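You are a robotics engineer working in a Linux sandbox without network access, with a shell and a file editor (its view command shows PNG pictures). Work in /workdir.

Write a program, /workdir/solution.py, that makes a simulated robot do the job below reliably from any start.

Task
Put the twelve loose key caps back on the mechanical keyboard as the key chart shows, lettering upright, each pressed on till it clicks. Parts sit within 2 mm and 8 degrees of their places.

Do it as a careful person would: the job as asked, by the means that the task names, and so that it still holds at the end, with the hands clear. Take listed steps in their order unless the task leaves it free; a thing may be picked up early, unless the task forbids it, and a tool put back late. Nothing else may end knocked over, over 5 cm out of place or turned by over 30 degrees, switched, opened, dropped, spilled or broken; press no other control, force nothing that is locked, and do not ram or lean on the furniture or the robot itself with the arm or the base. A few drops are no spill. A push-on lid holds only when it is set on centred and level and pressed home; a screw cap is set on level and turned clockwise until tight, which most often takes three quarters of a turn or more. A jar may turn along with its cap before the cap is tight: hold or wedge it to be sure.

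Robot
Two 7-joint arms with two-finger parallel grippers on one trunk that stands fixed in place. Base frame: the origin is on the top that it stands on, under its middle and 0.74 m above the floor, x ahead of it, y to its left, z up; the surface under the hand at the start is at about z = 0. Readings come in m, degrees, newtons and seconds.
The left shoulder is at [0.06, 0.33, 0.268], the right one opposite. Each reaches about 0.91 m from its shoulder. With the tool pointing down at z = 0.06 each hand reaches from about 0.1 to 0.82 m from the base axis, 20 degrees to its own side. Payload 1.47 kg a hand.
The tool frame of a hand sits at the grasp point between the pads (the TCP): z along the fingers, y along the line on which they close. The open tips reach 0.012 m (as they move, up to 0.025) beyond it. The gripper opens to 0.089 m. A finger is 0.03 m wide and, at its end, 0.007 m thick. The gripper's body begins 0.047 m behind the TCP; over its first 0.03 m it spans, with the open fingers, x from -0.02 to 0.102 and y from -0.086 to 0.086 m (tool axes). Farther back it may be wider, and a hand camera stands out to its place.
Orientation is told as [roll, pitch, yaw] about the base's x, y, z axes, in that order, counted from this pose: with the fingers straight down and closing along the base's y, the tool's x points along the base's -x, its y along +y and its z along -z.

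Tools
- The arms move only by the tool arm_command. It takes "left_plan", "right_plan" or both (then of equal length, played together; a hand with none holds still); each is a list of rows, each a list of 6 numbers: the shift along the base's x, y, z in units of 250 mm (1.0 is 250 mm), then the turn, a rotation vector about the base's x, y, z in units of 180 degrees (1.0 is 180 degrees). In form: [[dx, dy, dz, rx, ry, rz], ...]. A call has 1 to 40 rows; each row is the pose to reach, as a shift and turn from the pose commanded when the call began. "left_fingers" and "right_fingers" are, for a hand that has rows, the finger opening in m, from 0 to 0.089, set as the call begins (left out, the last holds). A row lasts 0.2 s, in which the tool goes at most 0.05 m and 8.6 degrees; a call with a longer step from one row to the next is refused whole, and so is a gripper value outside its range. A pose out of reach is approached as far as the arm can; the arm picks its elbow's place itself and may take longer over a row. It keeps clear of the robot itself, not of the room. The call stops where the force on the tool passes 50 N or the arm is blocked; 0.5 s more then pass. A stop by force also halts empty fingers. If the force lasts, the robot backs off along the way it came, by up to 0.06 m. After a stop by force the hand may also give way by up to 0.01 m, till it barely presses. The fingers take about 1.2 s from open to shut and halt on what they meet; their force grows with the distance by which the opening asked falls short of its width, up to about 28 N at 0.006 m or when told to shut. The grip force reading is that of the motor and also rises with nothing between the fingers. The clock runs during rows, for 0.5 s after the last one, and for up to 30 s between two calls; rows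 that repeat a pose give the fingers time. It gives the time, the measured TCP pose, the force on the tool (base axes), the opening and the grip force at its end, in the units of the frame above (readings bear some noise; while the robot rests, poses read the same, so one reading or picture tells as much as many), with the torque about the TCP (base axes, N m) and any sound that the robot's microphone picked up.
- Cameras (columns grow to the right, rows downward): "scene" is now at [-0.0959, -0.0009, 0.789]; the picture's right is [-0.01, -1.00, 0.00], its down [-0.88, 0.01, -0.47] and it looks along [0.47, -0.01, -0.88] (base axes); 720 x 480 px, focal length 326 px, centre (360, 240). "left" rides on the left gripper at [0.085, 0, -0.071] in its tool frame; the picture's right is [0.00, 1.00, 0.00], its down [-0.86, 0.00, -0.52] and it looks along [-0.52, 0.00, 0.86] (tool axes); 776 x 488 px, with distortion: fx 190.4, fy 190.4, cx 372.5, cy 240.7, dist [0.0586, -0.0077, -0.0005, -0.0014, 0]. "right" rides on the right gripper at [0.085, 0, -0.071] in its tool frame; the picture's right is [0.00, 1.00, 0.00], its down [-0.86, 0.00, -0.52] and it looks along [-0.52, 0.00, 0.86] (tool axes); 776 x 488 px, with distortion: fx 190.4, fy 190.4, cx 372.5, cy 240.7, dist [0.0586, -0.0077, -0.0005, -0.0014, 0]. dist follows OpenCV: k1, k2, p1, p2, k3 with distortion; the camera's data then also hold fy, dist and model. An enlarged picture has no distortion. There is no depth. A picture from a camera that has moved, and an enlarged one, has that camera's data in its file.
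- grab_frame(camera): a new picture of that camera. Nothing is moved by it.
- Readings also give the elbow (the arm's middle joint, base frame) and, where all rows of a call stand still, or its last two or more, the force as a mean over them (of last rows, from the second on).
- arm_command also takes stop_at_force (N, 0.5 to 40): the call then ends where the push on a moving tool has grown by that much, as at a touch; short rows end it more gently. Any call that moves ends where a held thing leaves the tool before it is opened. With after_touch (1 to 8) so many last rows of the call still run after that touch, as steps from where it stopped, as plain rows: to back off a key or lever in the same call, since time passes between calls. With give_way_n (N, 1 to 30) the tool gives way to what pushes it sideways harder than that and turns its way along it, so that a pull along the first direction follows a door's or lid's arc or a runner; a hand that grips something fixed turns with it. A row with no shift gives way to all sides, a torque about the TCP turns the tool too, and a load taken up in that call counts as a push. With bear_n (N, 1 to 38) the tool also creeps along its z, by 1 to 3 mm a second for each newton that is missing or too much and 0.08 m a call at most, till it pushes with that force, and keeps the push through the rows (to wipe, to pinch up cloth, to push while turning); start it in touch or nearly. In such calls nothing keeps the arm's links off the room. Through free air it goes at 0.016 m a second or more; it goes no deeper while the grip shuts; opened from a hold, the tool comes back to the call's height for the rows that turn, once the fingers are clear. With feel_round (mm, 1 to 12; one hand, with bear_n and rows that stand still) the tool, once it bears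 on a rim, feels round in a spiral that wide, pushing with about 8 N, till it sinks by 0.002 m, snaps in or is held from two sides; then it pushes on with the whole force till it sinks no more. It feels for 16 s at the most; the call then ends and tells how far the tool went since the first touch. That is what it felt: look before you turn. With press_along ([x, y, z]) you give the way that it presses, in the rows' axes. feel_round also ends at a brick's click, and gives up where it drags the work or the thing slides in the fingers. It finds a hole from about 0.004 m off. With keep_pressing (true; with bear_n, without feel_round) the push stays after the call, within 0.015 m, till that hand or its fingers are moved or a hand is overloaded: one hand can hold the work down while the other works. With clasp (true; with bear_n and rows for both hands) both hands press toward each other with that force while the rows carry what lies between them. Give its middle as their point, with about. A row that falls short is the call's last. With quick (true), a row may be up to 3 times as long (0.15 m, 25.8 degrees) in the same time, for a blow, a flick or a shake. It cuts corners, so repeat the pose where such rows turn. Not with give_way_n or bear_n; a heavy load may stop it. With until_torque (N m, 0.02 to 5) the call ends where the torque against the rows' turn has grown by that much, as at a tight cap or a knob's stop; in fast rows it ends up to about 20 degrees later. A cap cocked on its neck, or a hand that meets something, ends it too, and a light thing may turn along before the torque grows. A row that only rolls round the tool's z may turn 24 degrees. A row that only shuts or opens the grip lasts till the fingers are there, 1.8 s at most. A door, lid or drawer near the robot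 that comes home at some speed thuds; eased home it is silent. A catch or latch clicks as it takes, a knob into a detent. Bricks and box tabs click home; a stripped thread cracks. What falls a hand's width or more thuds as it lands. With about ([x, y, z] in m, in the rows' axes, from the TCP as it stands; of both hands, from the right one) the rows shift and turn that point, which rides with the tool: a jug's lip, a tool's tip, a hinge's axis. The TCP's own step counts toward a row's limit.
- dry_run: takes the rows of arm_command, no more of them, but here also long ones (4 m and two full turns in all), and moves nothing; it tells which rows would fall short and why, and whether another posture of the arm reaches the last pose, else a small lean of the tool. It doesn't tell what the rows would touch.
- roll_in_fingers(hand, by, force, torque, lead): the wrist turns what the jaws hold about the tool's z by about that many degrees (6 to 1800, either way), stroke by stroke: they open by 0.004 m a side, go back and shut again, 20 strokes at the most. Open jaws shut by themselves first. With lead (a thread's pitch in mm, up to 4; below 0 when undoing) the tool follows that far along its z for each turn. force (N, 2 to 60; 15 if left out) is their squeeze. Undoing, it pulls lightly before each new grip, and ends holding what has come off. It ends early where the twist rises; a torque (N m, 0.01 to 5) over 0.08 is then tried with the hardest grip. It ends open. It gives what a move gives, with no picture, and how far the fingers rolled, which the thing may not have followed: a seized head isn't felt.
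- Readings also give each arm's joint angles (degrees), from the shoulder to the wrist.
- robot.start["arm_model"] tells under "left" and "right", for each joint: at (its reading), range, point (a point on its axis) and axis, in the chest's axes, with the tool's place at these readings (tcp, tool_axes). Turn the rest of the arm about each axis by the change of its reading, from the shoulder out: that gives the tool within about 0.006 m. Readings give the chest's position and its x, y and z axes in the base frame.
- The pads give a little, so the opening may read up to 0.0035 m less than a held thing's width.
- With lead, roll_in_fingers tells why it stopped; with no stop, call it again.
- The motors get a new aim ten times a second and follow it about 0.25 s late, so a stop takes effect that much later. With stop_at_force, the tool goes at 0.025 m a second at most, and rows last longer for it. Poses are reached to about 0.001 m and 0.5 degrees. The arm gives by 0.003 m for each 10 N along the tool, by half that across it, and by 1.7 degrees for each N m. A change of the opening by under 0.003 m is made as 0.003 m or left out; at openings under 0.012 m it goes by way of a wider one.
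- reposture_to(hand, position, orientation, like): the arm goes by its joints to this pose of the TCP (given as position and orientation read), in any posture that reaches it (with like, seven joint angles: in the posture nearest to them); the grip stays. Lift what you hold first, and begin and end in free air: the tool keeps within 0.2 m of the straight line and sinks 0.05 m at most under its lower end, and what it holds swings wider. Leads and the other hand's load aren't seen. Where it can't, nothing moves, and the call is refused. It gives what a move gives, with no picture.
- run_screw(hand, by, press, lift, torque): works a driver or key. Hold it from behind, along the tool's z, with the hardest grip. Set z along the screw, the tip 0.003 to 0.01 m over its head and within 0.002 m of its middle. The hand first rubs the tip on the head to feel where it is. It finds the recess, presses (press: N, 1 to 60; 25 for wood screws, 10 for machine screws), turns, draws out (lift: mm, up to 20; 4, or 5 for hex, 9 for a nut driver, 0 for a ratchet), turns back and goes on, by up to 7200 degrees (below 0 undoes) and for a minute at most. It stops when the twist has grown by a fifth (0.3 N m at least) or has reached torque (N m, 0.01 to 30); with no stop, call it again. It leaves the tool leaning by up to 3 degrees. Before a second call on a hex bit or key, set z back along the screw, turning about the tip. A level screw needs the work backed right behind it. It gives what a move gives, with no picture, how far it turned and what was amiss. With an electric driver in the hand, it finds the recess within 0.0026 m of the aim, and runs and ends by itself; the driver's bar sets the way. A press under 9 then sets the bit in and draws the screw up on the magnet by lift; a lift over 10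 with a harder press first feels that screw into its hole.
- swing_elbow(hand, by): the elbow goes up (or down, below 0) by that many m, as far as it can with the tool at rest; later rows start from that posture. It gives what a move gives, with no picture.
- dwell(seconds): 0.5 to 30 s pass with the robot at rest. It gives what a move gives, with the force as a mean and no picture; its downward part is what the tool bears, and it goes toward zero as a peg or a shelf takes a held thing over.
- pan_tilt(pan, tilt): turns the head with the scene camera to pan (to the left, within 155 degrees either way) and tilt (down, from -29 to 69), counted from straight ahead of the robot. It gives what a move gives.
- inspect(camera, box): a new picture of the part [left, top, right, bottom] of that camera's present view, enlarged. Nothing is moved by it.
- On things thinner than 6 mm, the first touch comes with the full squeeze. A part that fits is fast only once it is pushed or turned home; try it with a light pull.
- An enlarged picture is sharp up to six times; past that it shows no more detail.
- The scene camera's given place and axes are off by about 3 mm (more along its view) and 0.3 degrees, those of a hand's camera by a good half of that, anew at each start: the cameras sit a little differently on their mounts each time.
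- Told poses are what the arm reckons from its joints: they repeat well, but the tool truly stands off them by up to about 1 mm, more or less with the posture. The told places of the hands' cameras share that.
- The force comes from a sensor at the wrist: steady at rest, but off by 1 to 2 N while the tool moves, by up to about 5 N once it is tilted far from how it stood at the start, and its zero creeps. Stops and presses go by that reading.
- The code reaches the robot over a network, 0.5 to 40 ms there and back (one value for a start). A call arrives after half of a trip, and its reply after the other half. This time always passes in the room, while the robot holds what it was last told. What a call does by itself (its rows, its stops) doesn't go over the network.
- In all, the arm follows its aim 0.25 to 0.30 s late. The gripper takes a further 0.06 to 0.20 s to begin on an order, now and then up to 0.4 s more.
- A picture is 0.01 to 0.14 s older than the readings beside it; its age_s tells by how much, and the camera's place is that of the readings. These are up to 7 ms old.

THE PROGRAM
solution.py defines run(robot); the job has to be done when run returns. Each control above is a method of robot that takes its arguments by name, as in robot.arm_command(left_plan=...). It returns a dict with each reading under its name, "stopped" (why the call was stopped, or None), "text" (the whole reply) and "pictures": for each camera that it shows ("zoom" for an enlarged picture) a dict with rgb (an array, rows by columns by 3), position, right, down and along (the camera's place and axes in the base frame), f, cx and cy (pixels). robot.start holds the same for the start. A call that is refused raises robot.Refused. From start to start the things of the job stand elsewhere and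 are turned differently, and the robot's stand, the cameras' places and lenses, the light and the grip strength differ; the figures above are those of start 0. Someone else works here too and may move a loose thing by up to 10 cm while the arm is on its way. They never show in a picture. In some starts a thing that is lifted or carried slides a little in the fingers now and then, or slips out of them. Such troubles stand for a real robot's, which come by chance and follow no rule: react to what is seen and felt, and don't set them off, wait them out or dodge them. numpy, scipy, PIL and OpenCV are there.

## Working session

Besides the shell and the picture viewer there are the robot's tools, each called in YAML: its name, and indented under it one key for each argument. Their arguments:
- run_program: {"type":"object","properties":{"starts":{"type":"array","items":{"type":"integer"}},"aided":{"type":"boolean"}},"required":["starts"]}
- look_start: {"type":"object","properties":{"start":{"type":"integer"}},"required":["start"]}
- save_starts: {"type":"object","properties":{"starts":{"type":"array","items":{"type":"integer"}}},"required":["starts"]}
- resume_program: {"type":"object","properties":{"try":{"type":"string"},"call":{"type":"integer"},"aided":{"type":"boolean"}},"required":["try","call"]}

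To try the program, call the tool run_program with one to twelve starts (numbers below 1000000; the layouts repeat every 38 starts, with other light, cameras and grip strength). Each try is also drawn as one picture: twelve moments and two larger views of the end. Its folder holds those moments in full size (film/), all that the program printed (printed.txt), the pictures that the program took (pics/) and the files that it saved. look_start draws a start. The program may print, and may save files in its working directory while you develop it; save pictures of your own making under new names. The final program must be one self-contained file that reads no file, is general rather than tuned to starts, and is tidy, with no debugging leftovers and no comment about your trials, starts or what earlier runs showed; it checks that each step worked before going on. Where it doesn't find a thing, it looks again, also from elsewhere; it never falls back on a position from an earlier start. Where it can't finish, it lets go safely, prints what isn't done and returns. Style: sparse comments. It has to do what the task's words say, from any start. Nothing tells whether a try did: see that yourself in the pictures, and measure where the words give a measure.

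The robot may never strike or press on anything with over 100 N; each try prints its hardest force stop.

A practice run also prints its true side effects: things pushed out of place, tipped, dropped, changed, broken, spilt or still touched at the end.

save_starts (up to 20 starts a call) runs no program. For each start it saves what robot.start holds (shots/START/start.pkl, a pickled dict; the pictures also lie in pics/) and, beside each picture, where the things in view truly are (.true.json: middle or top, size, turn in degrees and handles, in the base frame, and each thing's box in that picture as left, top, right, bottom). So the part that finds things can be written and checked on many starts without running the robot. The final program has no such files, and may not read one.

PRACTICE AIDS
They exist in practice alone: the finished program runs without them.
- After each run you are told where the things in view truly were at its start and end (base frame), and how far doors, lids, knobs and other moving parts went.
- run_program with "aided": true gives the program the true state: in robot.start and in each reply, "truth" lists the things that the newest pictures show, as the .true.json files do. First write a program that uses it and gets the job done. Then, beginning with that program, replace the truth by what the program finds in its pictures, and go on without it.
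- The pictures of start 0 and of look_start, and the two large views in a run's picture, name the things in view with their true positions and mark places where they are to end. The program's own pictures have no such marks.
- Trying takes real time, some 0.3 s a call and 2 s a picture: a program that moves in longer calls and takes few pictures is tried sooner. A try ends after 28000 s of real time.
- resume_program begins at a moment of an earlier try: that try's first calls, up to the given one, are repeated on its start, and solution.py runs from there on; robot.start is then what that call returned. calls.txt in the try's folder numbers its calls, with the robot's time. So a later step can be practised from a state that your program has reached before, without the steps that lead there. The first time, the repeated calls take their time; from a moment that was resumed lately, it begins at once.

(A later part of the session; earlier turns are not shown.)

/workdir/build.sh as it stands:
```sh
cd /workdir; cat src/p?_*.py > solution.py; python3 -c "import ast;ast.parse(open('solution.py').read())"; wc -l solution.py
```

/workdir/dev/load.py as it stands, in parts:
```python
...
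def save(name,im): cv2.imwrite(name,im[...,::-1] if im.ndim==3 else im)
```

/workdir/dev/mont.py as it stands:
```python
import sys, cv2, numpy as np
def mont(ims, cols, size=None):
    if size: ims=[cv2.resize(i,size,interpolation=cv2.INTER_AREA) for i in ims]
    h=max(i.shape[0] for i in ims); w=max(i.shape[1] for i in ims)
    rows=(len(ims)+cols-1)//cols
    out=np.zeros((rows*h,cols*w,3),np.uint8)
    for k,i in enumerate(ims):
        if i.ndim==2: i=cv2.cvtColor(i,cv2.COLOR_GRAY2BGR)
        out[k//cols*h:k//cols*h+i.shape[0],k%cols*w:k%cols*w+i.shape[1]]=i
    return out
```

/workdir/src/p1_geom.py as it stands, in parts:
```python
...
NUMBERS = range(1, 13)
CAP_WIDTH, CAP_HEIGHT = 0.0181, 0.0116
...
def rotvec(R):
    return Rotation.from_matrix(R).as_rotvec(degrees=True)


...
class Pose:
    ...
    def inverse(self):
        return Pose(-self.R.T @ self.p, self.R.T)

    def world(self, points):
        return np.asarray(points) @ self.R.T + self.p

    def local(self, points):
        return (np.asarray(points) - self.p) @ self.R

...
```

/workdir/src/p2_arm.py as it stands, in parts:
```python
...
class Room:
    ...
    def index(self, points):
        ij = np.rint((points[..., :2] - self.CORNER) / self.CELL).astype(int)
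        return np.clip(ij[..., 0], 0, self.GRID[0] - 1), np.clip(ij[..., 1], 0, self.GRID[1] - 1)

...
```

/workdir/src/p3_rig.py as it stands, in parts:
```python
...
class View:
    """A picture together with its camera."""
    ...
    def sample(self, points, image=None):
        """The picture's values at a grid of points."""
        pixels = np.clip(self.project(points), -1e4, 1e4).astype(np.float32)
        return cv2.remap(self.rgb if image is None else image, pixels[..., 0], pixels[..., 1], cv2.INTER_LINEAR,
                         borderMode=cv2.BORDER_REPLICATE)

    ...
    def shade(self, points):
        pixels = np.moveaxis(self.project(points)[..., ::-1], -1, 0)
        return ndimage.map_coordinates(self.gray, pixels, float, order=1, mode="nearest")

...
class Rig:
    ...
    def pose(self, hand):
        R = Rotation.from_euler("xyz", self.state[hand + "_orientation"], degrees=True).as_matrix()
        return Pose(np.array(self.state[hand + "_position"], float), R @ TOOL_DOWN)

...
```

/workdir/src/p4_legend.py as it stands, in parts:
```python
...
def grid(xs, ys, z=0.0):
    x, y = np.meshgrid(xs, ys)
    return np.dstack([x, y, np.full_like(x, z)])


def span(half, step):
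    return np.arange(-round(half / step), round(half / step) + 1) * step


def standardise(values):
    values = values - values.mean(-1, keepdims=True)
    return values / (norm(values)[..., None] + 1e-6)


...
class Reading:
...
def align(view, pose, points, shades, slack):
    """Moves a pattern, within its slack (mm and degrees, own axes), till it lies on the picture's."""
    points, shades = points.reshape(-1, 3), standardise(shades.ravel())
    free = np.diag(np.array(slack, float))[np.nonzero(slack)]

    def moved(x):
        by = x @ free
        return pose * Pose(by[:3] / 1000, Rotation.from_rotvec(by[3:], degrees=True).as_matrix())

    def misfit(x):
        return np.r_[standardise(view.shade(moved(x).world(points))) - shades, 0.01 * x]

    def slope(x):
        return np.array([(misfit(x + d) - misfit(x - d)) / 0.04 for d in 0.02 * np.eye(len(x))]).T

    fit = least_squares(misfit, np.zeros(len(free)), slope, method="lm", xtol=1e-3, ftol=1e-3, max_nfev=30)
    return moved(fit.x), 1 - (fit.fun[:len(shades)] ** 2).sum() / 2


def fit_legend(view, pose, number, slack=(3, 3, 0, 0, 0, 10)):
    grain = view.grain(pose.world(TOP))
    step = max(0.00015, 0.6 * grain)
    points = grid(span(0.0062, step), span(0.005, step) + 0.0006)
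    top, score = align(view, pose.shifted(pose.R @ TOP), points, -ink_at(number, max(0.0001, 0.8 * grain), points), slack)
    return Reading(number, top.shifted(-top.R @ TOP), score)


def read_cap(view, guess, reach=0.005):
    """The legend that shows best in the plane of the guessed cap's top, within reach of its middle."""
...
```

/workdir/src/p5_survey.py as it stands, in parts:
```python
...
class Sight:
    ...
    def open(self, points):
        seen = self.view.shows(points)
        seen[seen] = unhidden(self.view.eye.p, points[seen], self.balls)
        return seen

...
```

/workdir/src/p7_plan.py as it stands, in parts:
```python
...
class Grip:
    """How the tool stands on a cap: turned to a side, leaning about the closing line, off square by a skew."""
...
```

```bash
cd /workdir && cat src/p7_plan.py src/p8_job.py; cat dev/load.py; ls runs/015_start37/pics | head -40; head -40 runs/015_start37/printed.txt
```

```text
# ---------------------------------------------------------------- planning

OPEN, RELEASE, HOLD = 0.03, 0.024, 0.016
STAND_OFF = 0.04
PARK = np.array([0, -20, 0, 75, 0, 125, 0.0])
EFFORT = np.array([1.2, 1.2, 1, 1, 0.8, 0.8, 0.35])  # cost of a degree in each joint


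@dataclass(eq=False)
class Cap:
    pose: Pose
    number: int = None
    score: float = 0.0
    failures: int = 0


@dataclass(frozen=True)
class Grip:
    """How the tool stands on a cap: turned to a side, leaning about the closing line, off square by a skew."""
    side: float
    lean: float = 0
    skew: float = 0

    def tool(self, skewed=True):
        R = turn("z", self.side + self.skew * skewed) @ TOOL_DOWN @ turn("y", self.lean)
        if not self.lean:
            return Pose(UP * (GRIP_HEIGHT + TIP), R)
        corner = np.array([-0.015 * np.sign(R[2, 0]), 0, TIP])
        outward = R @ (corner * [1, 0, 0]) * [1, 1, 0]
        along, low = (np.interp(abs(self.lean), [10, 25, 45], values) for values in ([0.014, 0.008, 0.004],
                                                                                    [0.003, 0.002, 0.002]))
        return Pose(outward / norm(outward) * along + UP * low - R @ corner, R)

    @property
    def opening(self):
        return OPEN + 0.004 * (self.skew != 0)

    @property
    def cost(self):
        return 3 * abs(self.lean) + 4 * abs(self.skew)


SQUARE = [Grip(0), Grip(180)]
LEANS = (-12, 12, 24, 34, 44, 54, 64)
OTHER_GRIPS = [
    [Grip(side) for side in (0, 90, 180, 270)],
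    [Grip(side, lean, skew) for side in (0, 90, 180, 270) for lean in (0,) + LEANS for skew in (0, -15, 15, -30, 30)],
]


@dataclass(eq=False)
class Visit:
    """A way to bring a hand to one of several poses: by a posture that stands off it."""
    hand: str
    index: int
    above: Pose
    q: np.ndarray
    cost: float
    clearance: float


def effort(a, b):
    return norm((a - b) * EFFORT)


def standing_off(pose):
    return pose.shifted(-STAND_OFF * pose.R[:, 2])


def visits(hand, space, poses, aboves, thorough=False):
    """The clear postures for going to these poses in a straight line from those above them."""
    arm = space.arm
    room, robot = space.gripper(poses)
    open_ones = np.flatnonzero((room > 0.001) & (robot > SELF_MARGIN))
    if not len(open_ones):
        return []
    seeds = dict(swivels=(0, -25, 25, -55, 55), wrists=(1, -1)) if thorough else {}
    q, index = arm.postures([poses[i] for i in open_ones], **seeds)
    index = open_ones[index]
    if not len(q):
        return []
    high, there = arm.solve(np.array([aboves[i].p for i in index]), np.array([aboves[i].R for i in index]), q, 8)
    travel = np.minimum(np.minimum(q, high) - arm.low, arm.high - np.maximum(q, high)).min(1)
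    room, robot = np.minimum(space.clearances(q), space.clearances(high))
    cost = (6000 * np.maximum(0.045 - robot, 0) + 4000 * np.maximum(0.012 - room, 0) + 8 * np.maximum(15 - travel, 0)
            + 10 * np.maximum(np.abs(q - high).max(1) - 15, 0) + 3 * np.maximum(20 - np.abs(q[:, 5]), 0))
    good = there & (room > 0.001) & (robot > SELF_MARGIN) & (travel > 3)
    return [Visit(hand, index[i], aboves[index[i]], high[i], cost[i], robot[i]) for i in np.flatnonzero(good)]


SELF_MARGIN = 0.012


# ---------------------------------------------------------------- the job

def note(*words):
    print(*[np.round(w, 4) if isinstance(w, (float, np.ndarray)) else w for w in words])


class Job:
    def __init__(self, robot):
        self.rig, self.room = Rig(robot), Room()
        self.caps, self.seated = [], set()
        self.tints, self.calibration = {}, dict.fromkeys(HANDS, 0.0)
        self.rows = {}  # the keyboard's pose as each hand last saw it
        self.parked = set()
        self.held = None  # the held cap and its pose in the tool's axes

    # -- moving about

    def space(self, hand, width=None, but=None, laden=False):
        caps = [cap.pose.world(TOP / 2) for cap in self.caps if cap is not but]
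        return Space(self.rig.arms[hand], self.room, width or self.rig.width(hand), self.rig.body(hand), caps, laden)

    def check(self, stopped):
        if stopped:
            raise Trouble(f"stopped: {stopped}")

    def travel(self, hand, q, goal=None):
        rig, arm = self.rig, self.rig.arms[hand]
        self.parked.discard(hand)
        route = self.space(hand, laden=self.held is not None).route(rig.joints(hand), q)
        if route is None:
            raise Trouble(f"no clear way for the {hand} arm")
        legs = [leg for a, b in zip([rig.joints(hand)] + route, route) for leg in arm.legs(a, b)]
        for leg in legs:
            self.check(rig.reposture(hand, leg, goal if goal and leg is legs[-1] else arm.tool(leg)))
        note("  travel", hand, len(route), len(legs), "off", np.abs(rig.joints(hand) - q).max().round(1), "t", rig.state["t"])

    def park(self, hand):
        if hand not in self.parked:
            self.travel(hand, PARK * self.rig.arms[hand].sign)
            self.parked.add(hand)

    def approach(self, visit):
        self.travel(visit.hand, visit.q, visit.above)

    # -- looking round

    def sight(self, name):
        view = self.rig.look(name)
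        if name not in self.tints:
            self.tints[name] = desk_tint(view)
        return Sight(view, self.tints[name], self.rig.balls())

    def calibrate(self, hand):
        rig = self.rig
        if self.calibration[hand] < 0.95:
            tool, width = rig.pose(hand), rig.width(hand)
            error, share = camera_error(rig.look_at(hand, tool.world(finger_outline(width)[0])), tool, width)
            if share > max(self.calibration[hand], 0.6):
                rig.mounts[hand].p += error @ tool.R
                self.calibration[hand] = share
            note("  mount", hand, rig.mounts[hand].p * 1000, share)

    def begin(self):
        rig = self.rig
        rig.turn_head(0, 62)
        measure_desk(self.room, [self.sight("scene")])
        for hand in HANDS:
            self.check(rig.shift(hand, UP * max(0.36 - rig.pose(hand).p[2], 0), rest=4, fingers=OPEN))
        for hand in HANDS:
            self.park(hand)
            self.calibrate(hand)

    def survey(self):
        room = self.room
        for hand in HANDS:
            self.park(hand)
        sights = {name: self.sight(name) for name in ("scene",) + HANDS}
        everywhere = list(sights.values())
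        measure_desk(room, everywhere)
        score, room.keyboard, _ = find_keyboard([sight.view for sight in everywhere], [0.3, 0], 0.8)
        if score < 0.65:
            raise Trouble("the keyboard is not in view")
        self.rows = dict.fromkeys(HANDS, room.keyboard)
        chart = find_chart(room, everywhere)
        map_clutter(room, everywhere)
        self.caps = []
        self.read_spots(sights)
        note("survey", score, room.keyboard.p, room.keyboard.yaw, chart, sorted((c.number or 0, round(float(c.score), 2)) for c in self.caps))

    def read_spots(self, sights):
        """Adds the caps that these sights show, reading each in an enlarged picture."""
        spots = {name: sight.spots(self.room) for name, sight in sights.items()}
        fresh = []
        for point in np.concatenate(list(spots.values())):
            near = grid(span(0.006, 0.003), span(0.006, 0.003)) + point
            known = any(norm(cap.pose.p[:2] - point[:2]) < 0.016 for cap in self.caps + fresh)
            if not known and not any(sight.bare(near) for sight in sights.values()):
                fresh.append(Cap(Pose.flat(*point[:2], 0)))
        self.caps += fresh
        for name, sight in sights.items():
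            views = []
            for cap in fresh:
                middle = cap.pose.world(TOP)
                if cap.score > 0.93 or not len(spots[name]) or norm(spots[name] - middle).min() > 0.016:
                    continue
                if sight.view.grain(middle) > 0.0052:
                    continue
                around = grid(span(0.016, 0.016), span(0.016, 0.016)) + middle
                views = [view for view in views if view.shows(around).all()] + views
                if not views or not views[0].shows(around).all():
                    views.insert(0, self.rig.look_at(name, around))
                self.take_reading(cap, read_cap(views[0], Pose.flat(*middle[:2], 0), 0.008))

    def take_reading(self, cap, reading):
        if reading and reading.score + min(reading.lead, 0.04) > cap.score:
            cap.pose, cap.number, cap.score = reading.pose, reading.number, reading.score + min(reading.lead, 0.04)

    # -- choosing what to do

    def picks(self, hand, cap, grips, thorough=False):
        poses = [cap.pose * grip.tool() for grip in grips]
        space = self.space(hand, max(grip.opening for grip in grips), but=cap)
        return visits(hand, space, poses, [standing_off(pose) for pose in poses], thorough)

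    def seats(self, hand, number, holds, thorough=False):
        """Visits to a cap's slot for these poses of the tool in the cap's axes."""
        poses = [slot_pose(self.rows[hand], number) * hold for hold in holds]
        return visits(hand, self.space(hand, RELEASE), [pose.shifted(UP * 0.012) for pose in poses],
                      [pose.shifted(UP * STAND_OFF) for pose in poses], thorough)

    def direct_plans(self, hand, cap, start):
        """(cost, grip, visit) for taking this cap straight to its slot."""
        picks = self.picks(hand, cap, SQUARE)
        seats = self.seats(hand, cap.number, [grip.tool() for grip in SQUARE]) if picks else []
        return [(pick.cost + seat.cost + effort(pick.q, seat.q) + 0.5 * effort(start, pick.q), SQUARE[pick.index], pick)
                for pick in picks for seat in seats if pick.index == seat.index]

    def choose(self):
        """The next cap, its grip and the visit that picks it up."""
        rig = self.rig
        caps = [cap for cap in self.caps if cap.number and cap.number not in self.seated and cap.failures < 6]
        if not caps:
            return None
        fewest = min(cap.failures for cap in caps)
        caps = [cap for cap in caps if cap.failures == fewest]
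        plans = [(cost + 120 * (hand in self.parked), cap, grip, visit) for cap in caps for hand in HANDS
                 for cost, grip, visit in self.direct_plans(hand, cap, rig.joints(hand))]
        if plans and min(plan[0] for plan in plans) < 700:
            return min(plans, key=lambda plan: plan[0])[1:]
        cap = caps[0]
        for thorough, grips in enumerate(OTHER_GRIPS):
            plans = [(visit.cost + grips[visit.index].cost + 0.3 * effort(rig.joints(hand), visit.q), cap,
                      grips[visit.index], visit) for hand in HANDS for visit in self.picks(hand, cap, grips, thorough)]
            if plans and (thorough or min(plan[0] for plan in plans) < 200):
                return min(plans, key=lambda plan: plan[0])[1:]
        cap.failures += 1
        raise Trouble(f"no hand reaches F{cap.number}")

    # -- handling a cap

    def examine(self, hand, cap):
        """Reads the cap from just above it; false if it is not the one that was expected."""
        view = self.rig.look_at(hand, cap.pose.world(TOP))
        reading = read_cap(view, cap.pose, 0.009)
        note("  examine", reading and (reading.number, round(reading.score, 3), round(reading.lead, 3),
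             ((reading.pose.p - cap.pose.p) * 1000).round(1), round(wrap(reading.pose.yaw - cap.pose.yaw), 1)))
        if reading is None or reading.score < 0.88 or reading.lead < 0.02:
            self.caps.remove(cap)
            self.read_spots({hand: self.sight(hand)})
            return False
        expected = reading.number == cap.number and abs(wrap(reading.pose.yaw - cap.pose.yaw)) < 10
        cap.pose, cap.number, cap.score = reading.pose, reading.number, 1.0
        return expected

    def pick(self, cap, grip, visit):
        rig, hand = self.rig, visit.hand
        self.park(HANDS[hand == "left"])
        if abs(rig.width(hand) - grip.opening) > 0.002:
            rig.grip(hand, grip.opening)
        self.approach(visit)
        self.calibrate(hand)
        if not self.examine(hand, cap):
            return False
        at = cap.pose * grip.tool()
        near = at.shifted(-0.012 * at.R[:, 2])
        self.check(rig.move(hand, near, step=0.012))
        rig.settle(hand, near, 0.0005)
        self.check(rig.shift(hand, at.p - near.p, step=0.004, stop_at_force=6))
        rig.grip(hand, 0)
        self.caps.remove(cap)
        self.held = cap, grip.tool(skewed=False).inverse()
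        note("  gripped", rig.width(hand), rig.state[hand + "_grasp_force"], (rig.pose(hand).p - at.p) * 1000, rig.force(hand))
        if not 0.012 < rig.width(hand) < 0.0195:
            raise Trouble(f"F{cap.number} is not between the fingers")
        self.check(rig.move(hand, at.shifted(UP * 0.01), step=0.005))
        self.check(rig.move(hand, standing_off(at).shifted(UP * 0.01), step=0.015))
        return True

    def look_in_hand(self, hand):
        """Updates how the held cap sits in the fingers; false if its legend doesn't show."""
        cap, hold = self.held
        tool = self.rig.pose(hand)
        guess = tool * hold
        view = self.rig.look_at(hand, guess.world(TOP))
        reading = read_cap(view, guess, 0.007)
        if reading:
            reading = fit_legend(view, reading.pose, reading.number, (3, 3, 0.6, 2, 2, 2))
            note("  in hand", reading.number, round(reading.score, 3), "p", tool.local(reading.pose.p) * 1000,
                 "r", rotvec(tool.R.T @ reading.pose.R @ hold.R.T).round(1), "w", self.rig.width(hand))
        if reading is None or reading.score < 0.85 or reading.number != cap.number:
            return False
        self.held = cap, tool.inverse() * reading.pose
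        return True

    def look_at_row(self, hand, number):
        rig = self.rig
        stem = slot_pose(self.rows[hand], number).p
        below = np.r_[rig.camera(hand).eye.p[:2], SLIDER_Z]
        view = rig.look_at(hand, [stem + 0.2 * (stem - below), below + 0.3 * (below - stem)])
        fit = fit_row(view, self.rows[hand], set(NUMBERS) - self.seated)
        if fit is None or number not in fit[1]:
            raise Trouble(f"the stem for F{number} is not in view")
        note("  row", sorted(map(int, fit[1])), (slot_pose(fit[0], number).p - stem) * 1000, fit[0].p[2] * 1000, fit[0].yaw)
        self.rows[hand] = fit[0]

    def carry(self, hand):
        """Takes the held cap to its slot, or to where it can be gripped better."""
        rig = self.rig
        cap, hold = self.held
        square = abs(hold.R[1, 1]) > 0.9 and hold.R[2, 2] < -0.99
        seats = self.seats(hand, cap.number, [hold.inverse()]) if square else []
        if not seats:
            return self.put_down(hand)
        self.approach(min(seats, key=lambda seat: seat.cost + effort(rig.joints(hand), seat.q)))
        self.look_at_row(hand, cap.number)
        if not self.look_in_hand(hand):
            return self.put_down(hand)
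        self.seat(hand)

    def seat(self, hand):
        rig = self.rig
        cap, hold = self.held
        home = slot_pose(self.rows[hand], cap.number) * hold.inverse()
        self.check(rig.move(hand, home.shifted(UP * 0.016), step=0.012))
        rig.settle(hand, home.shifted(UP * 0.016), 0.0005)
        self.check(rig.shift(hand, -UP * 0.008, step=0.004))
        rig.settle(hand, home.shifted(UP * 0.008))
        zero = rig.force(hand)
        trace, clicked = [], False
        for depth in (0.0035, 0.0015, 0.0015) + (0.0015,) * 10:
            self.check(rig.shift(hand, -UP * depth, step=0.001, rest=1))
            push, height = (rig.force(hand) - zero)[2], (rig.pose(hand).p - home.p)[2]
            trace.append(f"{height * 1000:.1f}:{push:.1f}")
            clicked = "snap" in str(rig.state.get("heard"))
            if clicked or push > 36:
                break
        note("  seat", clicked, " ".join(trace), "xy", (home.local(rig.pose(hand).p) * 1000)[:2], "F", rig.force(hand) - zero,
             "nb", [n for n in (cap.number - 1, cap.number + 1) if n in self.seated and (n - 1) // 4 == (cap.number - 1) // 4], rig.width(hand))
        rig.move(hand, rig.pose(hand), step=0.003)
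        rig.grip(hand, RELEASE)
        self.held = None
        self.check(rig.move(hand, home.shifted(UP * STAND_OFF), step=0.01))
        self.seated.add(cap.number)

    def put_down(self, hand):
        rig = self.rig
        cap, hold = self.held
        visit, pose = self.resting_place(hand, cap, hold)
        self.approach(visit)
        at = pose * hold.inverse()
        self.check(rig.move(hand, at.shifted(UP * 0.008), step=0.012))
        rig.move(hand, at.shifted(-UP * 0.001), step=0.001, stop_at_force=3)
        note("  put down", pose.p, pose.yaw, (rig.pose(hand).p - at.p) * 1000, rig.state["stopped"])
        rig.grip(hand, OPEN)
        cap.pose, self.held = pose, None
        self.caps.append(cap)
        self.check(rig.move(hand, standing_off(at).shifted(UP * 0.005), step=0.01))

    def resting_place(self, hand, cap, hold):
        """A free place on the desk from which the held cap can go straight to its slot."""
        rig, room = self.rig, self.room
        points = room.cells()[::6, ::6].reshape(-1, 3)
        others = [other.pose.p for other in self.caps]
        free = room.on_desk(points, 0.08) & (room.to_things(points) > 0.05) & (norm(points) > 0.15)
        free &= np.all([norm(points - other) > 0.05 for other in others], 0)
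        free &= np.all([norm(points - arm.shoulder * [1, 1, 0]) > 0.2 for arm in rig.arms.values()], 0)
        points = points[free]
        slot = slot_pose(room.keyboard, cap.number).p
        points = points[np.argsort(norm(points - rig.pose(hand).p) + 0.7 * norm(points - slot))]
        holds = [grip.tool() for grip in SQUARE]
        seats = {taker: self.seats(taker, cap.number, holds) for taker in HANDS}
        for batch in np.array_split(points[:160], 20):
            places = [Pose.flat(*point[:2], yaw) for point in batch[::2] for yaw in range(0, 360, 30)]
            poses = [place * hold.inverse() for place in places]
            puts = visits(hand, self.space(hand, OPEN), poses, [standing_off(pose) for pose in poses], hold.R[2, 2] > -0.9)
            onward = np.full(len(places), np.inf)
            for taker in HANDS:
                poses = [place * square for place in places for square in holds]
                for pick in visits(taker, self.space(taker, OPEN), poses, [standing_off(pose) for pose in poses]):
                    for seat in seats[taker]:
                        if seat.index == pick.index % 2:
                            cost = pick.cost + seat.cost + 0.5 * effort(pick.q, seat.q) + 100 * (taker != hand)
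                            onward[pick.index // 2] = min(onward[pick.index // 2], cost)
            costs = [put.cost + effort(rig.joints(hand), put.q) + onward[put.index] for put in puts]
            if costs and np.isfinite(min(costs)):
                put = puts[np.argmin(costs)]
                return put, places[put.index]
        raise Trouble("no free place to put a cap down")

    def run(self):
        self.begin()
        self.survey()
        for _ in range(40):
            plan = self.choose()
            if plan is None:
                break
            cap, grip, visit = plan
            note(f"F{cap.number}", cap.pose.p, round(cap.pose.yaw), grip, visit.hand, visit.q.round(), round(visit.cost), visit.clearance)
            if self.pick(cap, grip, visit):
                self.carry(visit.hand)
        for hand in HANDS:
            self.park(hand)
        note("seated", len(self.seated))


def run(robot):
    Job(robot).run()
import pickle,glob
exec(''.join(open(f'/workdir/src/{p}.py').read() for p in sorted(x[13:-3] for x in glob.glob('/workdir/src/p?_*.py'))))
from mont import mont
np.set_printoptions(precision=4,suppress=True,linewidth=200)
def views(run):
    out=[]
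    for e in pickle.load(open(glob.glob(f'/workdir/runs/{run}*/log.pkl')[0],'rb')):
        v=View.__new__(View); v.rgb=e['rgb']; v.eye=Pose(*e['eye']); v.focal=e['focal']; v.centre=e['centre']; v.lens=e['lens']; v.size=np.array(v.rgb.shape[1::-1])
        v.tag=e['tag']; v.hand=e['hand']; v.tool=e['tool'] and Pose(*e['tool']); v.width=e['width']; out.append(v)
    return out
def save(name,im): cv2.imwrite(name,im[...,::-1] if im.ndim==3 else im)
000_left.json
000_left.png
000_right.json
000_right.png
000_scene.json
000_scene.png
002_scene.json
002_scene.png
003_scene.json
003_scene.png
008_zoom.json
008_zoom.png
011_zoom.json
011_zoom.png
012_scene.json
012_scene.png
013_left.json
013_left.png
014_right.json
014_right.png
015_zoom.json
015_zoom.png
016_zoom.json
016_zoom.png
017_zoom.json
017_zoom.png
018_zoom.json
018_zoom.png
019_zoom.json
019_zoom.png
020_zoom.json
020_zoom.png
021_zoom.json
021_zoom.png
022_zoom.json
022_zoom.png
026_zoom.json
026_zoom.png
027_zoom.json
027_zoom.png
  travel left 1 1 off 1.5 t 8.7
  mount left [ 84.1052  -0.2    -72.9535] 0.9875
  travel right 1 2 off 0.2 t 12.4
  mount right [ 81.9335   1.192  -68.7018] 0.925
survey 0.8512 [ 0.2791 -0.2989  0.    ] -89.7839 0.9485 [(0, 0.0), (0, 0.0), (1, 0.96), (2, 0.97), (3, 1.0), (4, 1.01), (5, 1.03), (6, 0.96), (7, 1.0), (8, 0.99), (9, 1.0), (10, 0.93), (11, 0.97), (12, 0.97)]
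F1 [0.2806 0.0018 0.    ] 4 Grip(side=180, lean=0, skew=0) right [ 25.   3.  32. 143.  -3.  34.  55.] 0 0.1266
  travel right 1 2 off 2.7 t 19.5
  mount right [ 81.9302   1.2419 -68.7017] 1.0
  examine (1, np.float64(0.976), 0.1, array([ 0.1, -1.9,  0. ]), np.float64(-0.0))
  gripped 0.0155 22.9 [0.1501 0.576  0.2   ] [0.  0.1 0.2]
  travel right 2 2 off 1.3 t 29.4
  row [1, 2, 3, 4, 5] [ 1.793  -2.056  -0.9134] -0.9134 -89.9874
  in hand 1 0.774 p [ 0.92    0.6769 30.4827] r [-1.8  1.2 -0.4] w 0.0155
  travel right 2 2 off 0.7 t 32.7
  put down [ 0.26 -0.04  0.  ] -60.0 [-0.2 -0.1  0.2] stopped in row 9 (right hand): the force on the tool changed by as much as was asked; the commanded pose now lies on the row's line, as far along as the tool got
F1 [ 0.26 -0.04  0.  ] -60 Grip(side=180, lean=0, skew=0) right [ 24.  -6.  32. 152.   6.  33. 111.] 0 0.101
  travel right 1 1 off 1.0 t 41.5
  examine (1, np.float64(0.985), 0.1, array([-0.5, -0.3,  0. ]), np.float64(0.0))
  gripped 0.0155 23.0 [-0.0187 -0.3238  0.    ] [ 0.1 -0.4 -0.1]
  travel right 2 2 off 0.3 t 50.4
  row [1, 2, 3, 4, 5, 6] [-0.316   0.3027 -0.0761] -0.9895 -89.979
  in hand 1 0.778 p [-6.70000e-03  4.97100e-01  3.05171e+01] r [-1.1  0.6 -0.3] w 0.0155
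  travel right 2 2 off 0.2 t 53.8
  put down [ 0.26 -0.04  0.  ] -60.0 [ 0.5  0.3 -0.1] stopped in row 9 (right hand): the force on the tool changed by as much as was asked; the commanded pose now lies on the row's line, as far along as the tool got
F1 [ 0.26 -0.04  0.  ] -60 Grip(side=180, lean=0, skew=0) right [ 24.  -6.  32. 152.   6.  33. 111.] 0 0.101
  travel right 1 1 off 0.4 t 62.8
  examine (1, np.float64(0.983), np.float64(0.226), array([-0. ,  0.2,  0. ]), np.float64(0.1))
  gripped 0.0155 22.8 [-0.0721  0.472   0.2   ] [-0.1 -0.1  0. ]
  travel right 2 2 off 0.2 t 72.4
  row [1, 2, 3, 4, 5] [ 0.0937 -0.2145 -0.1009] -1.0904 -89.9128
  in hand 1 0.791 p [ 0.7097  0.53   30.5111] r [-1.2  0.7 -0.5] w 0.0155
  travel right 2 2 off 0.7 t 75.8
  put down [ 0.26 -0.04  0.  ] -60.0 [0.4 0.3 3.3] stopped in row 7 (right hand): the force on the tool changed by as much as was asked; the commanded pose now lies on the row's line, as far along as the tool got
F1 [ 0.26 -0.04  0.  ] -60 Grip(side=180, lean=0, skew=0) right [ 24.  -6.  32. 152.   6.  33. 111.] 0 0.101
  travel right 1 1 off 0.9 t 83.8
  examine (1, np.float64(0.981), 0.1, array([-0. , -0.3,  0. ]), np.float64(-0.1))
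  gripped 0.0159 22.7 [-0.576  -0.8107 -0.1   ] [0.1 0.  0.2]
  travel right 2 2 off 0.2 t 94.5
  row [1, 2, 3, 4, 5] [0.3019 0.378  0.2144] -0.876 -89.9602
  in hand 1 0.779 p [-0.6597  0.6145 30.5189] r [-1.   0.4 -0.3] w 0.0159
```

```bash
cd /workdir && ls runs/015_start37/pics/*zoom.png | sed -n 10,22p; sed -n 20,50p runs/015_start37/calls.txt | cut -c1-150; cat dev/mont.py 2>/dev/null || cat mont.py
```

```text
runs/015_start37/pics/022_zoom.png
runs/015_start37/pics/026_zoom.png
runs/015_start37/pics/027_zoom.png
runs/015_start37/pics/037_zoom.png
runs/015_start37/pics/038_zoom.png
runs/015_start37/pics/048_zoom.png
runs/015_start37/pics/057_zoom.png
runs/015_start37/pics/058_zoom.png
runs/015_start37/pics/068_zoom.png
runs/015_start37/pics/078_zoom.png
runs/015_start37/pics/079_zoom.png
runs/015_start37/pics/089_zoom.png
runs/015_start37/pics/101_zoom.png
20 15.7 s inspect
21 15.8 s inspect
22 17.9 s reposture_to
23 19.5 s reposture_to
24 19.5 s inspect
25 19.8 s inspect
26 21.0 s arm_command
27 22.1 s arm_command
28 24.3 s arm_command
29 25.4 s arm_command
30 26.6 s arm_command
31 28.2 s reposture_to
32 29.4 s reposture_to
33 29.4 s inspect
34 29.5 s inspect
35 30.9 s reposture_to
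36 32.7 s reposture_to
37 34.7 s arm_command
38 37.2 s arm_command
39 39.0 s arm_command
40 40.5 s arm_command
41 41.5 s reposture_to
42 41.5 s inspect
43 42.7 s arm_command
44 43.9 s arm_command
45 46.0 s arm_command
46 47.2 s arm_command
47 48.4 s arm_command
48 49.3 s reposture_to
49 50.4 s reposture_to
50 50.4 s inspect
import sys, cv2, numpy as np
def mont(ims, cols, size=None):
    if size: ims=[cv2.resize(i,size,interpolation=cv2.INTER_AREA) for i in ims]
    h=max(i.shape[0] for i in ims); w=max(i.shape[1] for i in ims)
    rows=(len(ims)+cols-1)//cols
    out=np.zeros((rows*h,cols*w,3),np.uint8)
    for k,i in enumerate(ims):
        if i.ndim==2: i=cv2.cvtColor(i,cv2.COLOR_GRAY2BGR)
        out[k//cols*h:k//cols*h+i.shape[0],k%cols*w:k%cols*w+i.shape[1]]=i
    return out
```

```bash
cd /workdir && python3 -c "
import sys; sys.path.insert(0,'dev')
from mont import *
p='runs/015_start37/pics/'
cv2.imwrite('/tmp/a.png',mont([cv2.imread(p+f'{n:03d}_zoom.png') for n in (27,37,38,58)],2))
"
```

```text
(no output)
```

View /tmp/a.png

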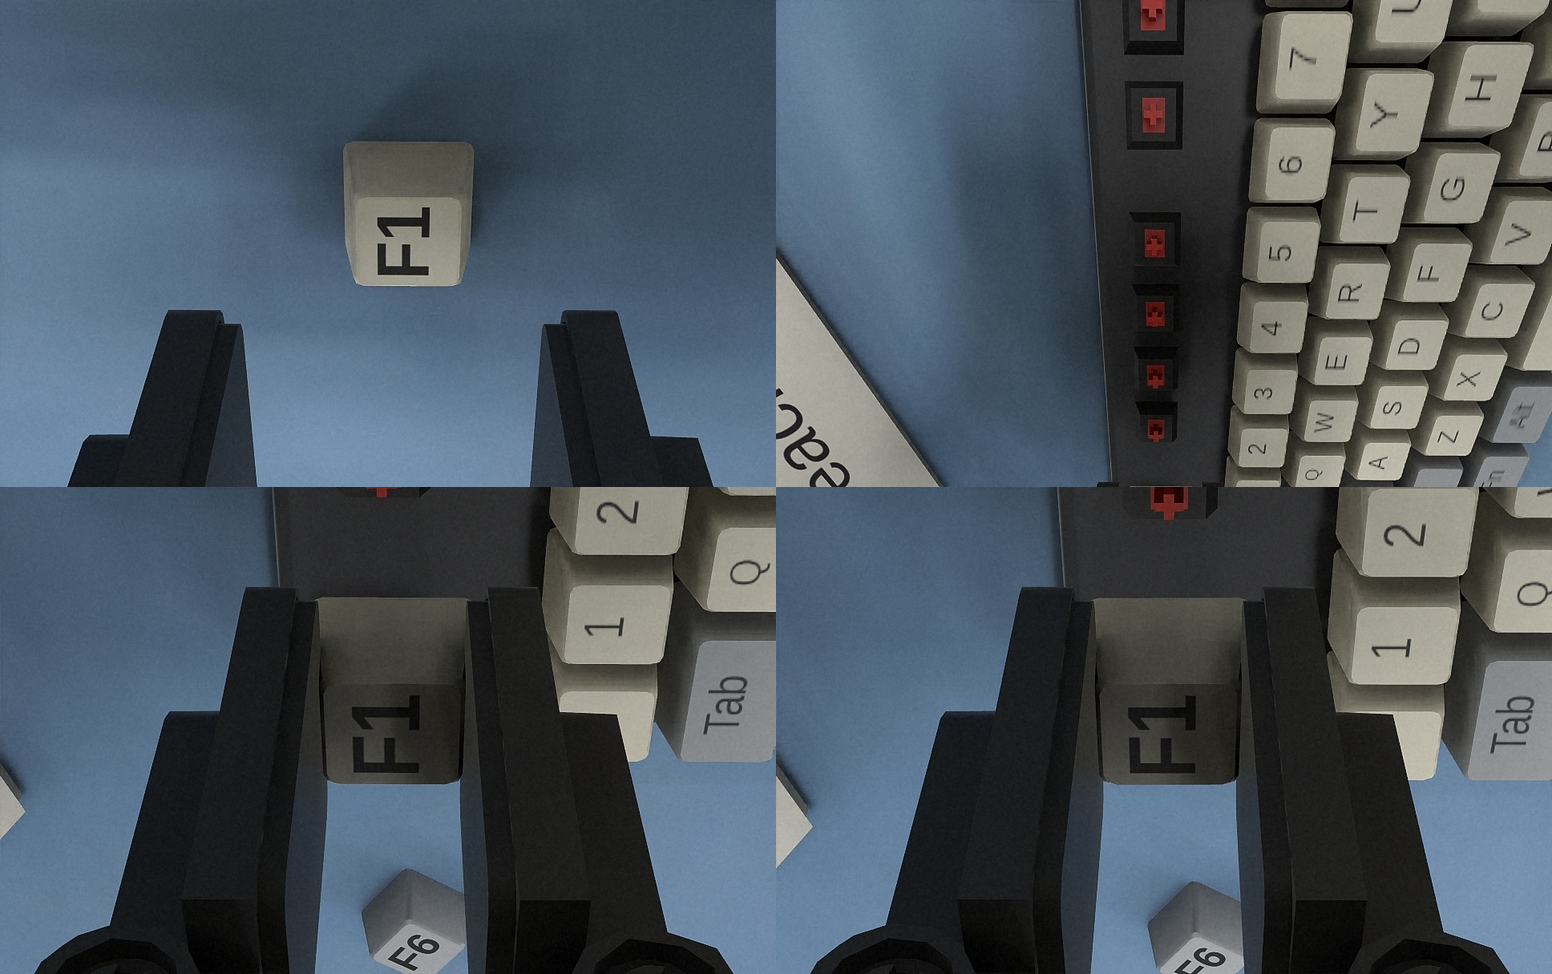

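```bash
cd /workdir && cat runs/015_start37/pics/038_zoom.json | head -c 700; echo; cat >> dev/load.py <<'EOF'
import json
def pic(run,n,kind='zoom'):
    base=glob.glob(f'/workdir/runs/{run}*/pics/{n:03d}_{kind}.png')[0]
    d=json.load(open(base[:-3]+'json')); d['rgb']=cv2.imread(base)[...,::-1]
    return View(d)
EOF
cat > dev/h1.py <<'EOF'
exec(open('/workdir/dev/load.py').read())
ims=[]
for n in (38,58,79):
    v=pic('015',n)
    mount=Pose(np.array([.08193,.00124,-.0687]),Rotation.from_matrix(np.c_[[0,1,0],[-.86,0,-.52],[-.52,0,.86]]).as_matrix())
    tool=v.eye*mount.inverse()
    g=tool*Grip(180).tool().inverse()
    r=read_cap(v,g,0.007); print(r.number,r.score,r.lead)
    p=r.pose.world(grid(span(.009,.00005),span(.009,.00005),CAP_HEIGHT))
    im=np.clip(v.sample(p).astype(float)*3,0,255).astype(np.uint8)
    cv2.rectangle(im,(180-124,180-100+12),(180+124,180+100+12),(255,0,0))
    ims.append(im[::-1])
save('/tmp/a.png',mont(ims,3))
EOF
python3 dev/h1.py
```

```text
{"position": [0.3316, -0.2583, 0.1664], "right": [-1.0, -0.0022, 0.0], "down": [-0.0019, 0.8574, 0.5146], "along": [-0.0012, 0.5146, -0.8574], "f": 1144.8, "cx": 402.0, "cy": 6.6, "age_s": 0.043}
1 0.7676581387630718 0.1
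1 0.7724665927160514 0.1
1 0.7828829942606016 0.3997284225622829
```

View /tmp/a.png

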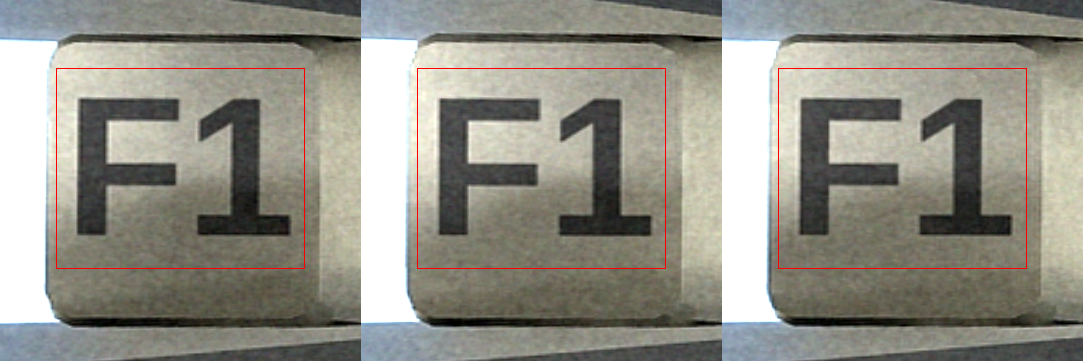

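```bash
cd /workdir && python3 - <<'EOF'
import re
p='src/p4_legend.py'
s=open(p).read()
old=s[s.index('    points, shades = points.reshape(-1, 3), standardise(shades.ravel())'):s.index('    def moved(x):')]
new='''    points = points.reshape(-1, 3)
    free = np.diag(np.array(slack, float))[np.nonzero(slack)]
    u, v = standardise(points[:, :2].T)
    shadows = np.linalg.qr(np.transpose([u ** i * v ** j for i in range(3) for j in range(4) if i + j < 4]))[0]

    def level(values):
        return standardise(values - shadows @ (values @ shadows))

    shades = level(shades.ravel())

'''
s=s.replace(old,new)
s=s.replace("np.r_[standardise(view.shade(moved(x).world(points))) - shades, 0.01 * x]","np.r_[level(np.sqrt(view.shade(moved(x).world(points)))) - shades, 0.01 * x]")
open(p,'w').write(s)
EOF
cat > dev/h1.py <<'EOF'
exec(open('/workdir/dev/load.py').read())
for n in (38,58,79):
    v=pic('015',n)
    mount=Pose(np.array([.08193,.00124,-.0687]),Rotation.from_matrix(np.c_[[0,1,0],[-.86,0,-.52],[-.52,0,.86]]).as_matrix())
    tool=v.eye*mount.inverse()
    g=tool*Grip(180).tool().inverse()
    r=read_cap(v,g,0.007); print(r.number,r.score,r.lead, [round(fit_legend(v,r.pose,k).score,2) for k in NUMBERS])
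    r=fit_legend(v,r.pose,r.number,(3,3,.6,2,2,2)); print(r.score, tool.local(r.pose.p)*1000, rotvec(tool.R.T@r.pose.R@g.R.T@tool.R))
EOF
python3 dev/h1.py; cat dev/s1.py | head -60
```

```text
1 0.9646835088659234 0.1 [np.float64(0.96), np.float64(0.75), np.float64(0.72), np.float64(0.58), np.float64(0.64), np.float64(0.63), np.float64(0.72), np.float64(0.63), np.float64(0.62), np.float64(0.19), np.float64(0.03), np.float64(0.2)]
0.9684261420726822 [-0.0669  0.4361 30.5009] [-0.9311  0.5272 -0.1593]
1 0.9686960273307053 0.1 [np.float64(0.97), np.float64(0.75), np.float64(0.72), np.float64(0.58), np.float64(0.64), np.float64(0.63), np.float64(0.72), np.float64(0.64), np.float64(0.63), np.float64(0.15), np.float64(0.12), np.float64(0.2)]
0.9698331419447836 [-0.1088  0.3497 30.4477] [-0.3704  0.2561 -0.2824]
1 0.9637388503980002 0.6677676233924148 [np.float64(0.96), np.float64(0.75), np.float64(0.72), np.float64(0.57), np.float64(0.63), np.float64(0.62), np.float64(0.72), np.float64(0.62), np.float64(0.62), np.float64(0.19), np.float64(0.01), np.float64(0.2)]
0.9690279447098905 [ 0.7896  0.4054 30.4673] [-0.7254  0.6248 -0.3196]
exec(open('load.py').read())
import time,os,types
from lay import things
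ims=[]
for d in sorted(glob.glob('../runs/01[34]_*')):
    s=int(d.split('start')[1]); V=views(os.path.basename(d)+'/'[:0]) if 0 else None
    L=pickle.load(open(d+'/log.pkl','rb')); V=views(os.path.basename(d)+'/../'+os.path.basename(d))
    st=pickle.load(open(f'../shots/{s}/start.pkl','rb')); rig=Rig(types.SimpleNamespace(start=st)); room=Room()
    t0=time.time()
    measure_desk(room,[Sight(V[0],desk_tint(V[0]),rig.balls())]); d0=room.desk.copy()
    rig.state=L[1]['state']; S=[Sight(v,desk_tint(v),rig.balls()) for v in V[1:4]]
    measure_desk(room,S); t1=time.time()
    sc,room.keyboard,v=find_keyboard([x.view for x in S],[.3,0],.8); t2=time.time()
    cs=find_chart(room,S); t3=time.time(); map_clutter(room,S); t4=time.time()
    sp=[x.spots(room) for x in S]; t5=time.time()
    T=things(s); caps=np.array([t['centre'] for t in T if t['name']=='key cap']); ch=[t for t in T if t['name']=='key chart']
    A=np.concatenate(sp); dd=norm(A[:,None,:2]-caps[:,:2])
    print(s,d0.ravel().round(2),room.desk.ravel().round(2),'kb',round(sc,2),v.hand,room.keyboard.p[:2].round(3),round(room.keyboard.yaw,1),'chart',round(cs,2),room.chart and ch and (((room.chart.p-ch[0]['centre'])[:2]*1e3).round(),round(room.chart.yaw-ch[0]['yaw'],1)),'spots',[len(x) for x in sp],'missed',(dd.min(0)>.012).sum(),'false',(dd.min(1)>.012).sum(),np.diff([t0,t1,t2,t3,t4,t5]).round(1))
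    P=room.cells(); im=np.zeros(room.GRID+(3,),np.uint8)
    for x in S: m=x.open(P); im[m]=x.view.sample(P)[m]
    im[room.clutter==0]//=3; im[np.abs(room.to_things(P+UP*.001))<.003]=(255,255,0); im[np.abs(room.to_walls(P))<.003]=(255,0,255)
    for x,c in zip(sp,((255,0,0),(0,255,0),(0,255,255))):
        for p in x: i,j=room.index(p); cv2.circle(im,(int(j),int(i)),3+c[1]//255+c[2]//255,c,1)
    ims.append(im[::-1,::-1])
save('a.png',mont(ims,4))
```

```bash
cd /workdir/dev && python3 s1.py 2>&1 | cut -c1-220; cd .. && sed -i 's/for _ in range(40):/for _ in range(18):/' src/p8_job.py && sh build.sh
```

```text
0 [-0.18 -0.53  0.64  0.87] [-0.18 -0.53  0.64  1.14] kb 0.83 left [0.179 0.05 ] -89.8 chart 0.96 (array([ 2., -1.]), np.float64(0.2)) spots [12, 11, 14] missed 0 false 4 [0.1 0.5 0.6 0.8 0.2]
21 [-0.14 -0.88  0.68  0.92] [-0.14 -0.93  0.68  0.92] kb 0.83 left [ 0.231 -0.351] -89.8 chart 0.96 (array([0., 1.]), np.float64(-0.8)) spots [12, 17, 14] missed 0 false 11 [0.1 0.4 0.5 0.7 0.1]
3 [-0.08 -0.91  0.73  0.86] [-0.09 -0.98  0.73  0.88] kb 0.83 left [ 0.278 -0.401] -90.0 chart 0.95 [] spots [13, 16, 17] missed 0 false 11 [0.1 0.5 0.5 0.7 0.1]
11 [-0.08 -0.98  0.73  0.87] [-0.09 -0.98  0.73  0.87] kb 0.79 left [ 0.277 -0.4  ] -89.9 chart 0.94 (array([-3., -5.]), np.float64(0.1)) spots [12, 21, 15] missed 0 false 16 [0.1 0.5 0.5 0.7 0.1]
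12 [-0.12 -0.63  0.68  0.77] [-0.14 -0.63  0.68  1.14] kb 0.85 left [ 0.229 -0.049] -89.9 chart 0.96 (array([1., 1.]), np.float64(0.1)) spots [12, 11, 13] missed 0 false 5 [0.1 0.4 0.5 0.7 0.1]
17 [-0.08 -0.92  0.74  0.87] [-0.08 -0.98  0.74  0.87] kb 0.85 right [ 0.278 -0.402] -90.0 chart 0.94 [] spots [15, 18, 16] missed 0 false 16 [0.1 0.5 0.5 0.7 0.1]
22 [-0.08 -0.87  0.72  0.96] [-0.08 -0.87  0.72  0.97] kb 0.85 right [ 0.278 -0.299] -89.8 chart 0.95 (array([-0., -7.]), np.float64(0.2)) spots [11, 17, 14] missed 0 false 11 [0.1 0.5 0.5 0.7 0.2]
26 [-0.07 -0.87  0.74  0.96] [-0.08 -0.88  0.74  0.97] kb 0.8 left [ 0.277 -0.292] -90.0 chart 0.96 (array([-0.,  3.]), np.float64(0.0)) spots [13, 12, 13] missed 0 false 7 [0.1 0.5 0.5 0.7 0.1]
27 [-0.14 -0.83  0.68  1.02] [-0.15 -0.84  0.68  1.02] kb 0.84 left [ 0.225 -0.253] -90.0 chart 0.96 (array([-4., -2.]), np.float64(-0.0)) spots [10, 11, 15] missed 0 false 7 [0.1 0.5 0.5 0.8 0.1]
30 [-0.08 -0.9   0.72  0.82] [-0.09 -0.98  0.72  0.87] kb 0.84 right [ 0.278 -0.397] -89.9 chart 0.96 [] spots [15, 19, 13] missed 0 false 20 [0.1 0.6 0.5 0.7 0.1]
33 [-0.14 -0.53  0.68  0.88] [-0.14 -0.53  0.68  1.14] kb 0.84 left [0.232 0.052] -89.9 chart 0.97 (array([-3.,  1.]), np.float64(0.1)) spots [12, 15, 13] missed 0 false 7 [0.1 0.5 0.5 0.7 0.1]
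34 [-0.13 -0.73  0.69  1.06] [-0.14 -0.73  0.69  1.12] kb 0.83 left [ 0.233 -0.149] -89.7 chart 0.96 (array([-0., -1.]), np.float64(0.3)) spots [9, 12, 14] missed 0 false 3 [0.1 0.5 0.5 0.7 0.1]
35 [-0.08 -0.88  0.73  0.96] [-0.08 -0.89  0.73  0.97] kb 0.79 left [ 0.279 -0.299] -90.0 chart 0.94 (array([-0., -7.]), np.float64(0.0)) spots [13, 17, 12] missed 0 false 12 [0.1 0.5 0.5 0.7 0.1]
5 [-0.18 -0.53  0.64  0.83] [-0.18 -0.53  0.64  1.14] kb 0.78 left [0.177 0.051] -89.9 chart 0.96 (array([-1.,  1.]), np.float64(0.1)) spots [12, 12, 12] missed 0 false 5 [0.1 0.5 0.5 0.7 0.1]
8 [-0.14 -0.53  0.68  0.88] [-0.14 -0.53  0.68  1.14] kb 0.81 right [0.233 0.046] -90.0 chart 0.97 (array([-0., -1.]), np.float64(-0.0)) spots [13, 12, 12] missed 0 false 3 [0.1 0.5 0.5 0.7 0.1]
1379 solution.py
```

run_program:
  starts: [37]
  aided: true

```text
start 37: the program crashed; ended at 74 s after 70 calls; force stops 0; side effects: key cap is still touched; picture: runs/016_start37/film.png
truly, at the start (base frame, m): key cap middle [0.28, 0.0, 0.006], turned 3.0 degrees; key cap middle [0.205, -0.046, 0.006], turned -111.0 degrees; key cap middle [0.395, -0.522, 0.006], turned 29.0 degrees; key cap middle [0.1, -0.648, 0.006], turned -26.0 degrees; key cap middle [0.207, -0.662, 0.006], turned -65.0 degrees; key cap middle [0.329, -0.051, 0.006], turned -124.0 degrees; key cap middle [0.277, -0.524, 0.006], turned -72.0 degrees; key cap middle [0.109, -0.18, 0.006], turned 114.0 degrees; key cap middle [0.074, -0.076, 0.006], turned 132.0 degrees; key cap middle [0.232, -0.086, 0.006], turned -168.0 degrees; key cap middle [0.351, -0.704, 0.006], turned 121.0 degrees; key cap middle [0.272, -0.679, 0.006], turned -24.0 degrees; key chart middle [0.54, -0.261, 0.089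], turned -71.0 degrees; mechanical keyboard middle [0.28, -0.3, 0.018], turned -90.0 degrees
truly, at the end (base frame, m): key cap middle [0.335, -0.156, 0.026], turned 107.0 degrees; key cap middle [0.335, -0.192, 0.069], turned -90.0 degrees; key cap middle [0.395, -0.522, 0.006], turned 29.0 degrees; key cap middle [0.1, -0.648, 0.006], turned -26.0 degrees; key cap middle [0.207, -0.662, 0.006], turned -65.0 degrees; key cap middle [0.329, -0.051, 0.006], turned -124.0 degrees; key cap middle [0.277, -0.524, 0.006], turned -72.0 degrees; key cap middle [0.109, -0.18, 0.006], turned 114.0 degrees; key cap middle [0.074, -0.076, 0.006], turned 132.0 degrees; key cap middle [0.232, -0.086, 0.006], turned -168.0 degrees; key cap middle [0.351, -0.704, 0.006], turned 121.0 degrees; key cap middle [0.272, -0.679, 0.006], turned -24.0 degrees; mechanical keyboard middle [0.28, -0.3, 0.018], turned -90.0 degrees; key chart middle [0.54, -0.261, 0.089], turned -71.0 degrees
  travel left 1 1 off 0.6 t 8.6
  mount left [ 84.0456  -0.1587 -72.9456] 0.9875
  travel right 1 2 off 0.5 t 13.8
  mount right [ 81.8596   1.2341 -68.5442] 0.8375
survey 0.7973 [ 0.2791 -0.2992  0.    ] -89.7879 0.9479 [(0, 0.0), (0, 0.0), (0, 0.0), (1, 0.95), (2, 0.96), (3, 0.98), (4, 0.99), (5, 1.01), (6, 0.96), (7, 0.99), (8, 0.99), (9, 0.99), (10, 1.01), (11, 0.96), (12, 0.96)]
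F1 [0.2806 0.0018 0.    ] 4 Grip(side=180, lean=0, skew=0) right [ 25.   3.  32. 143.  -3.  34.  55.] 0 0.1266
  travel right 1 2 off 2.9 t 20.9
  mount right [ 82.0125   1.1942 -68.7442] 1.0
  examine (1, np.float64(0.984), 0.1, array([ 0., -2.,  0.]), np.float64(-0.2))
  gripped 0.0155 23.4 [0.1731 0.4947 0.3   ] [ 0.1 -0.1 -0.1]
  travel right 2 2 off 1.0 t 32.1
  row [1, 2, 3, 4, 5] [ 1.8541 -1.4757 -0.7209] -0.7209 -90.0222
  in hand 1 0.943 p [ 3.071   0.5619 30.5654] r [-2.3  2.4 -1.2] w 0.0148
  seat False 8.7:10.8 8.7:13.6 8.5:18.8 8.2:21.3 8.1:24.7 7.7:27.0 7.0:29.1 4.0:26.0 4.0:29.2 4.0:32.1 3.9:37.7 xy [-1.8792 -1.5375] F [-13.6  -4.1  37.7] nb [] 0.0163
F2 [ 0.2058 -0.0444  0.    ] -111 Grip(side=0, lean=0, skew=0) right [ 33. -12.  32. 158.  12.  33. -15.] 4 0.0692
  travel right 2 2 off 1.3 t 64.2
  examine (2, np.float64(0.982), np.float64(0.13), array([-0.2, -1.4,  0. ]), np.float64(-0.0))
  gripped 0.0155 22.9 [-0.2822 -0.3318  0.1   ] [ 0.1 -0.1 -0.1]
  travel right 2 2 off 0.7 t 74.4
Traceback (most recent call last):
  File "solution.py", line 1379, in run
    Job(robot).run()
    ~~~~~~~~~~~~~~^^
  File "solution.py", line 1372, in run
    self.carry(visit.hand)
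    ~~~~~~~~~~^^^^^^^^^^^^
  File "solution.py", line 1287, in carry
    self.look_at_row(hand, cap.number)
    ~~~~~~~~~~~~~~~~^^^^^^^^^^^^^^^^^^
  File "solution.py", line 1274, in look_at_row
    raise Trouble(f"the stem for F{number} is not in view")
<run_path>.Trouble: the stem for F2 is not in view
```

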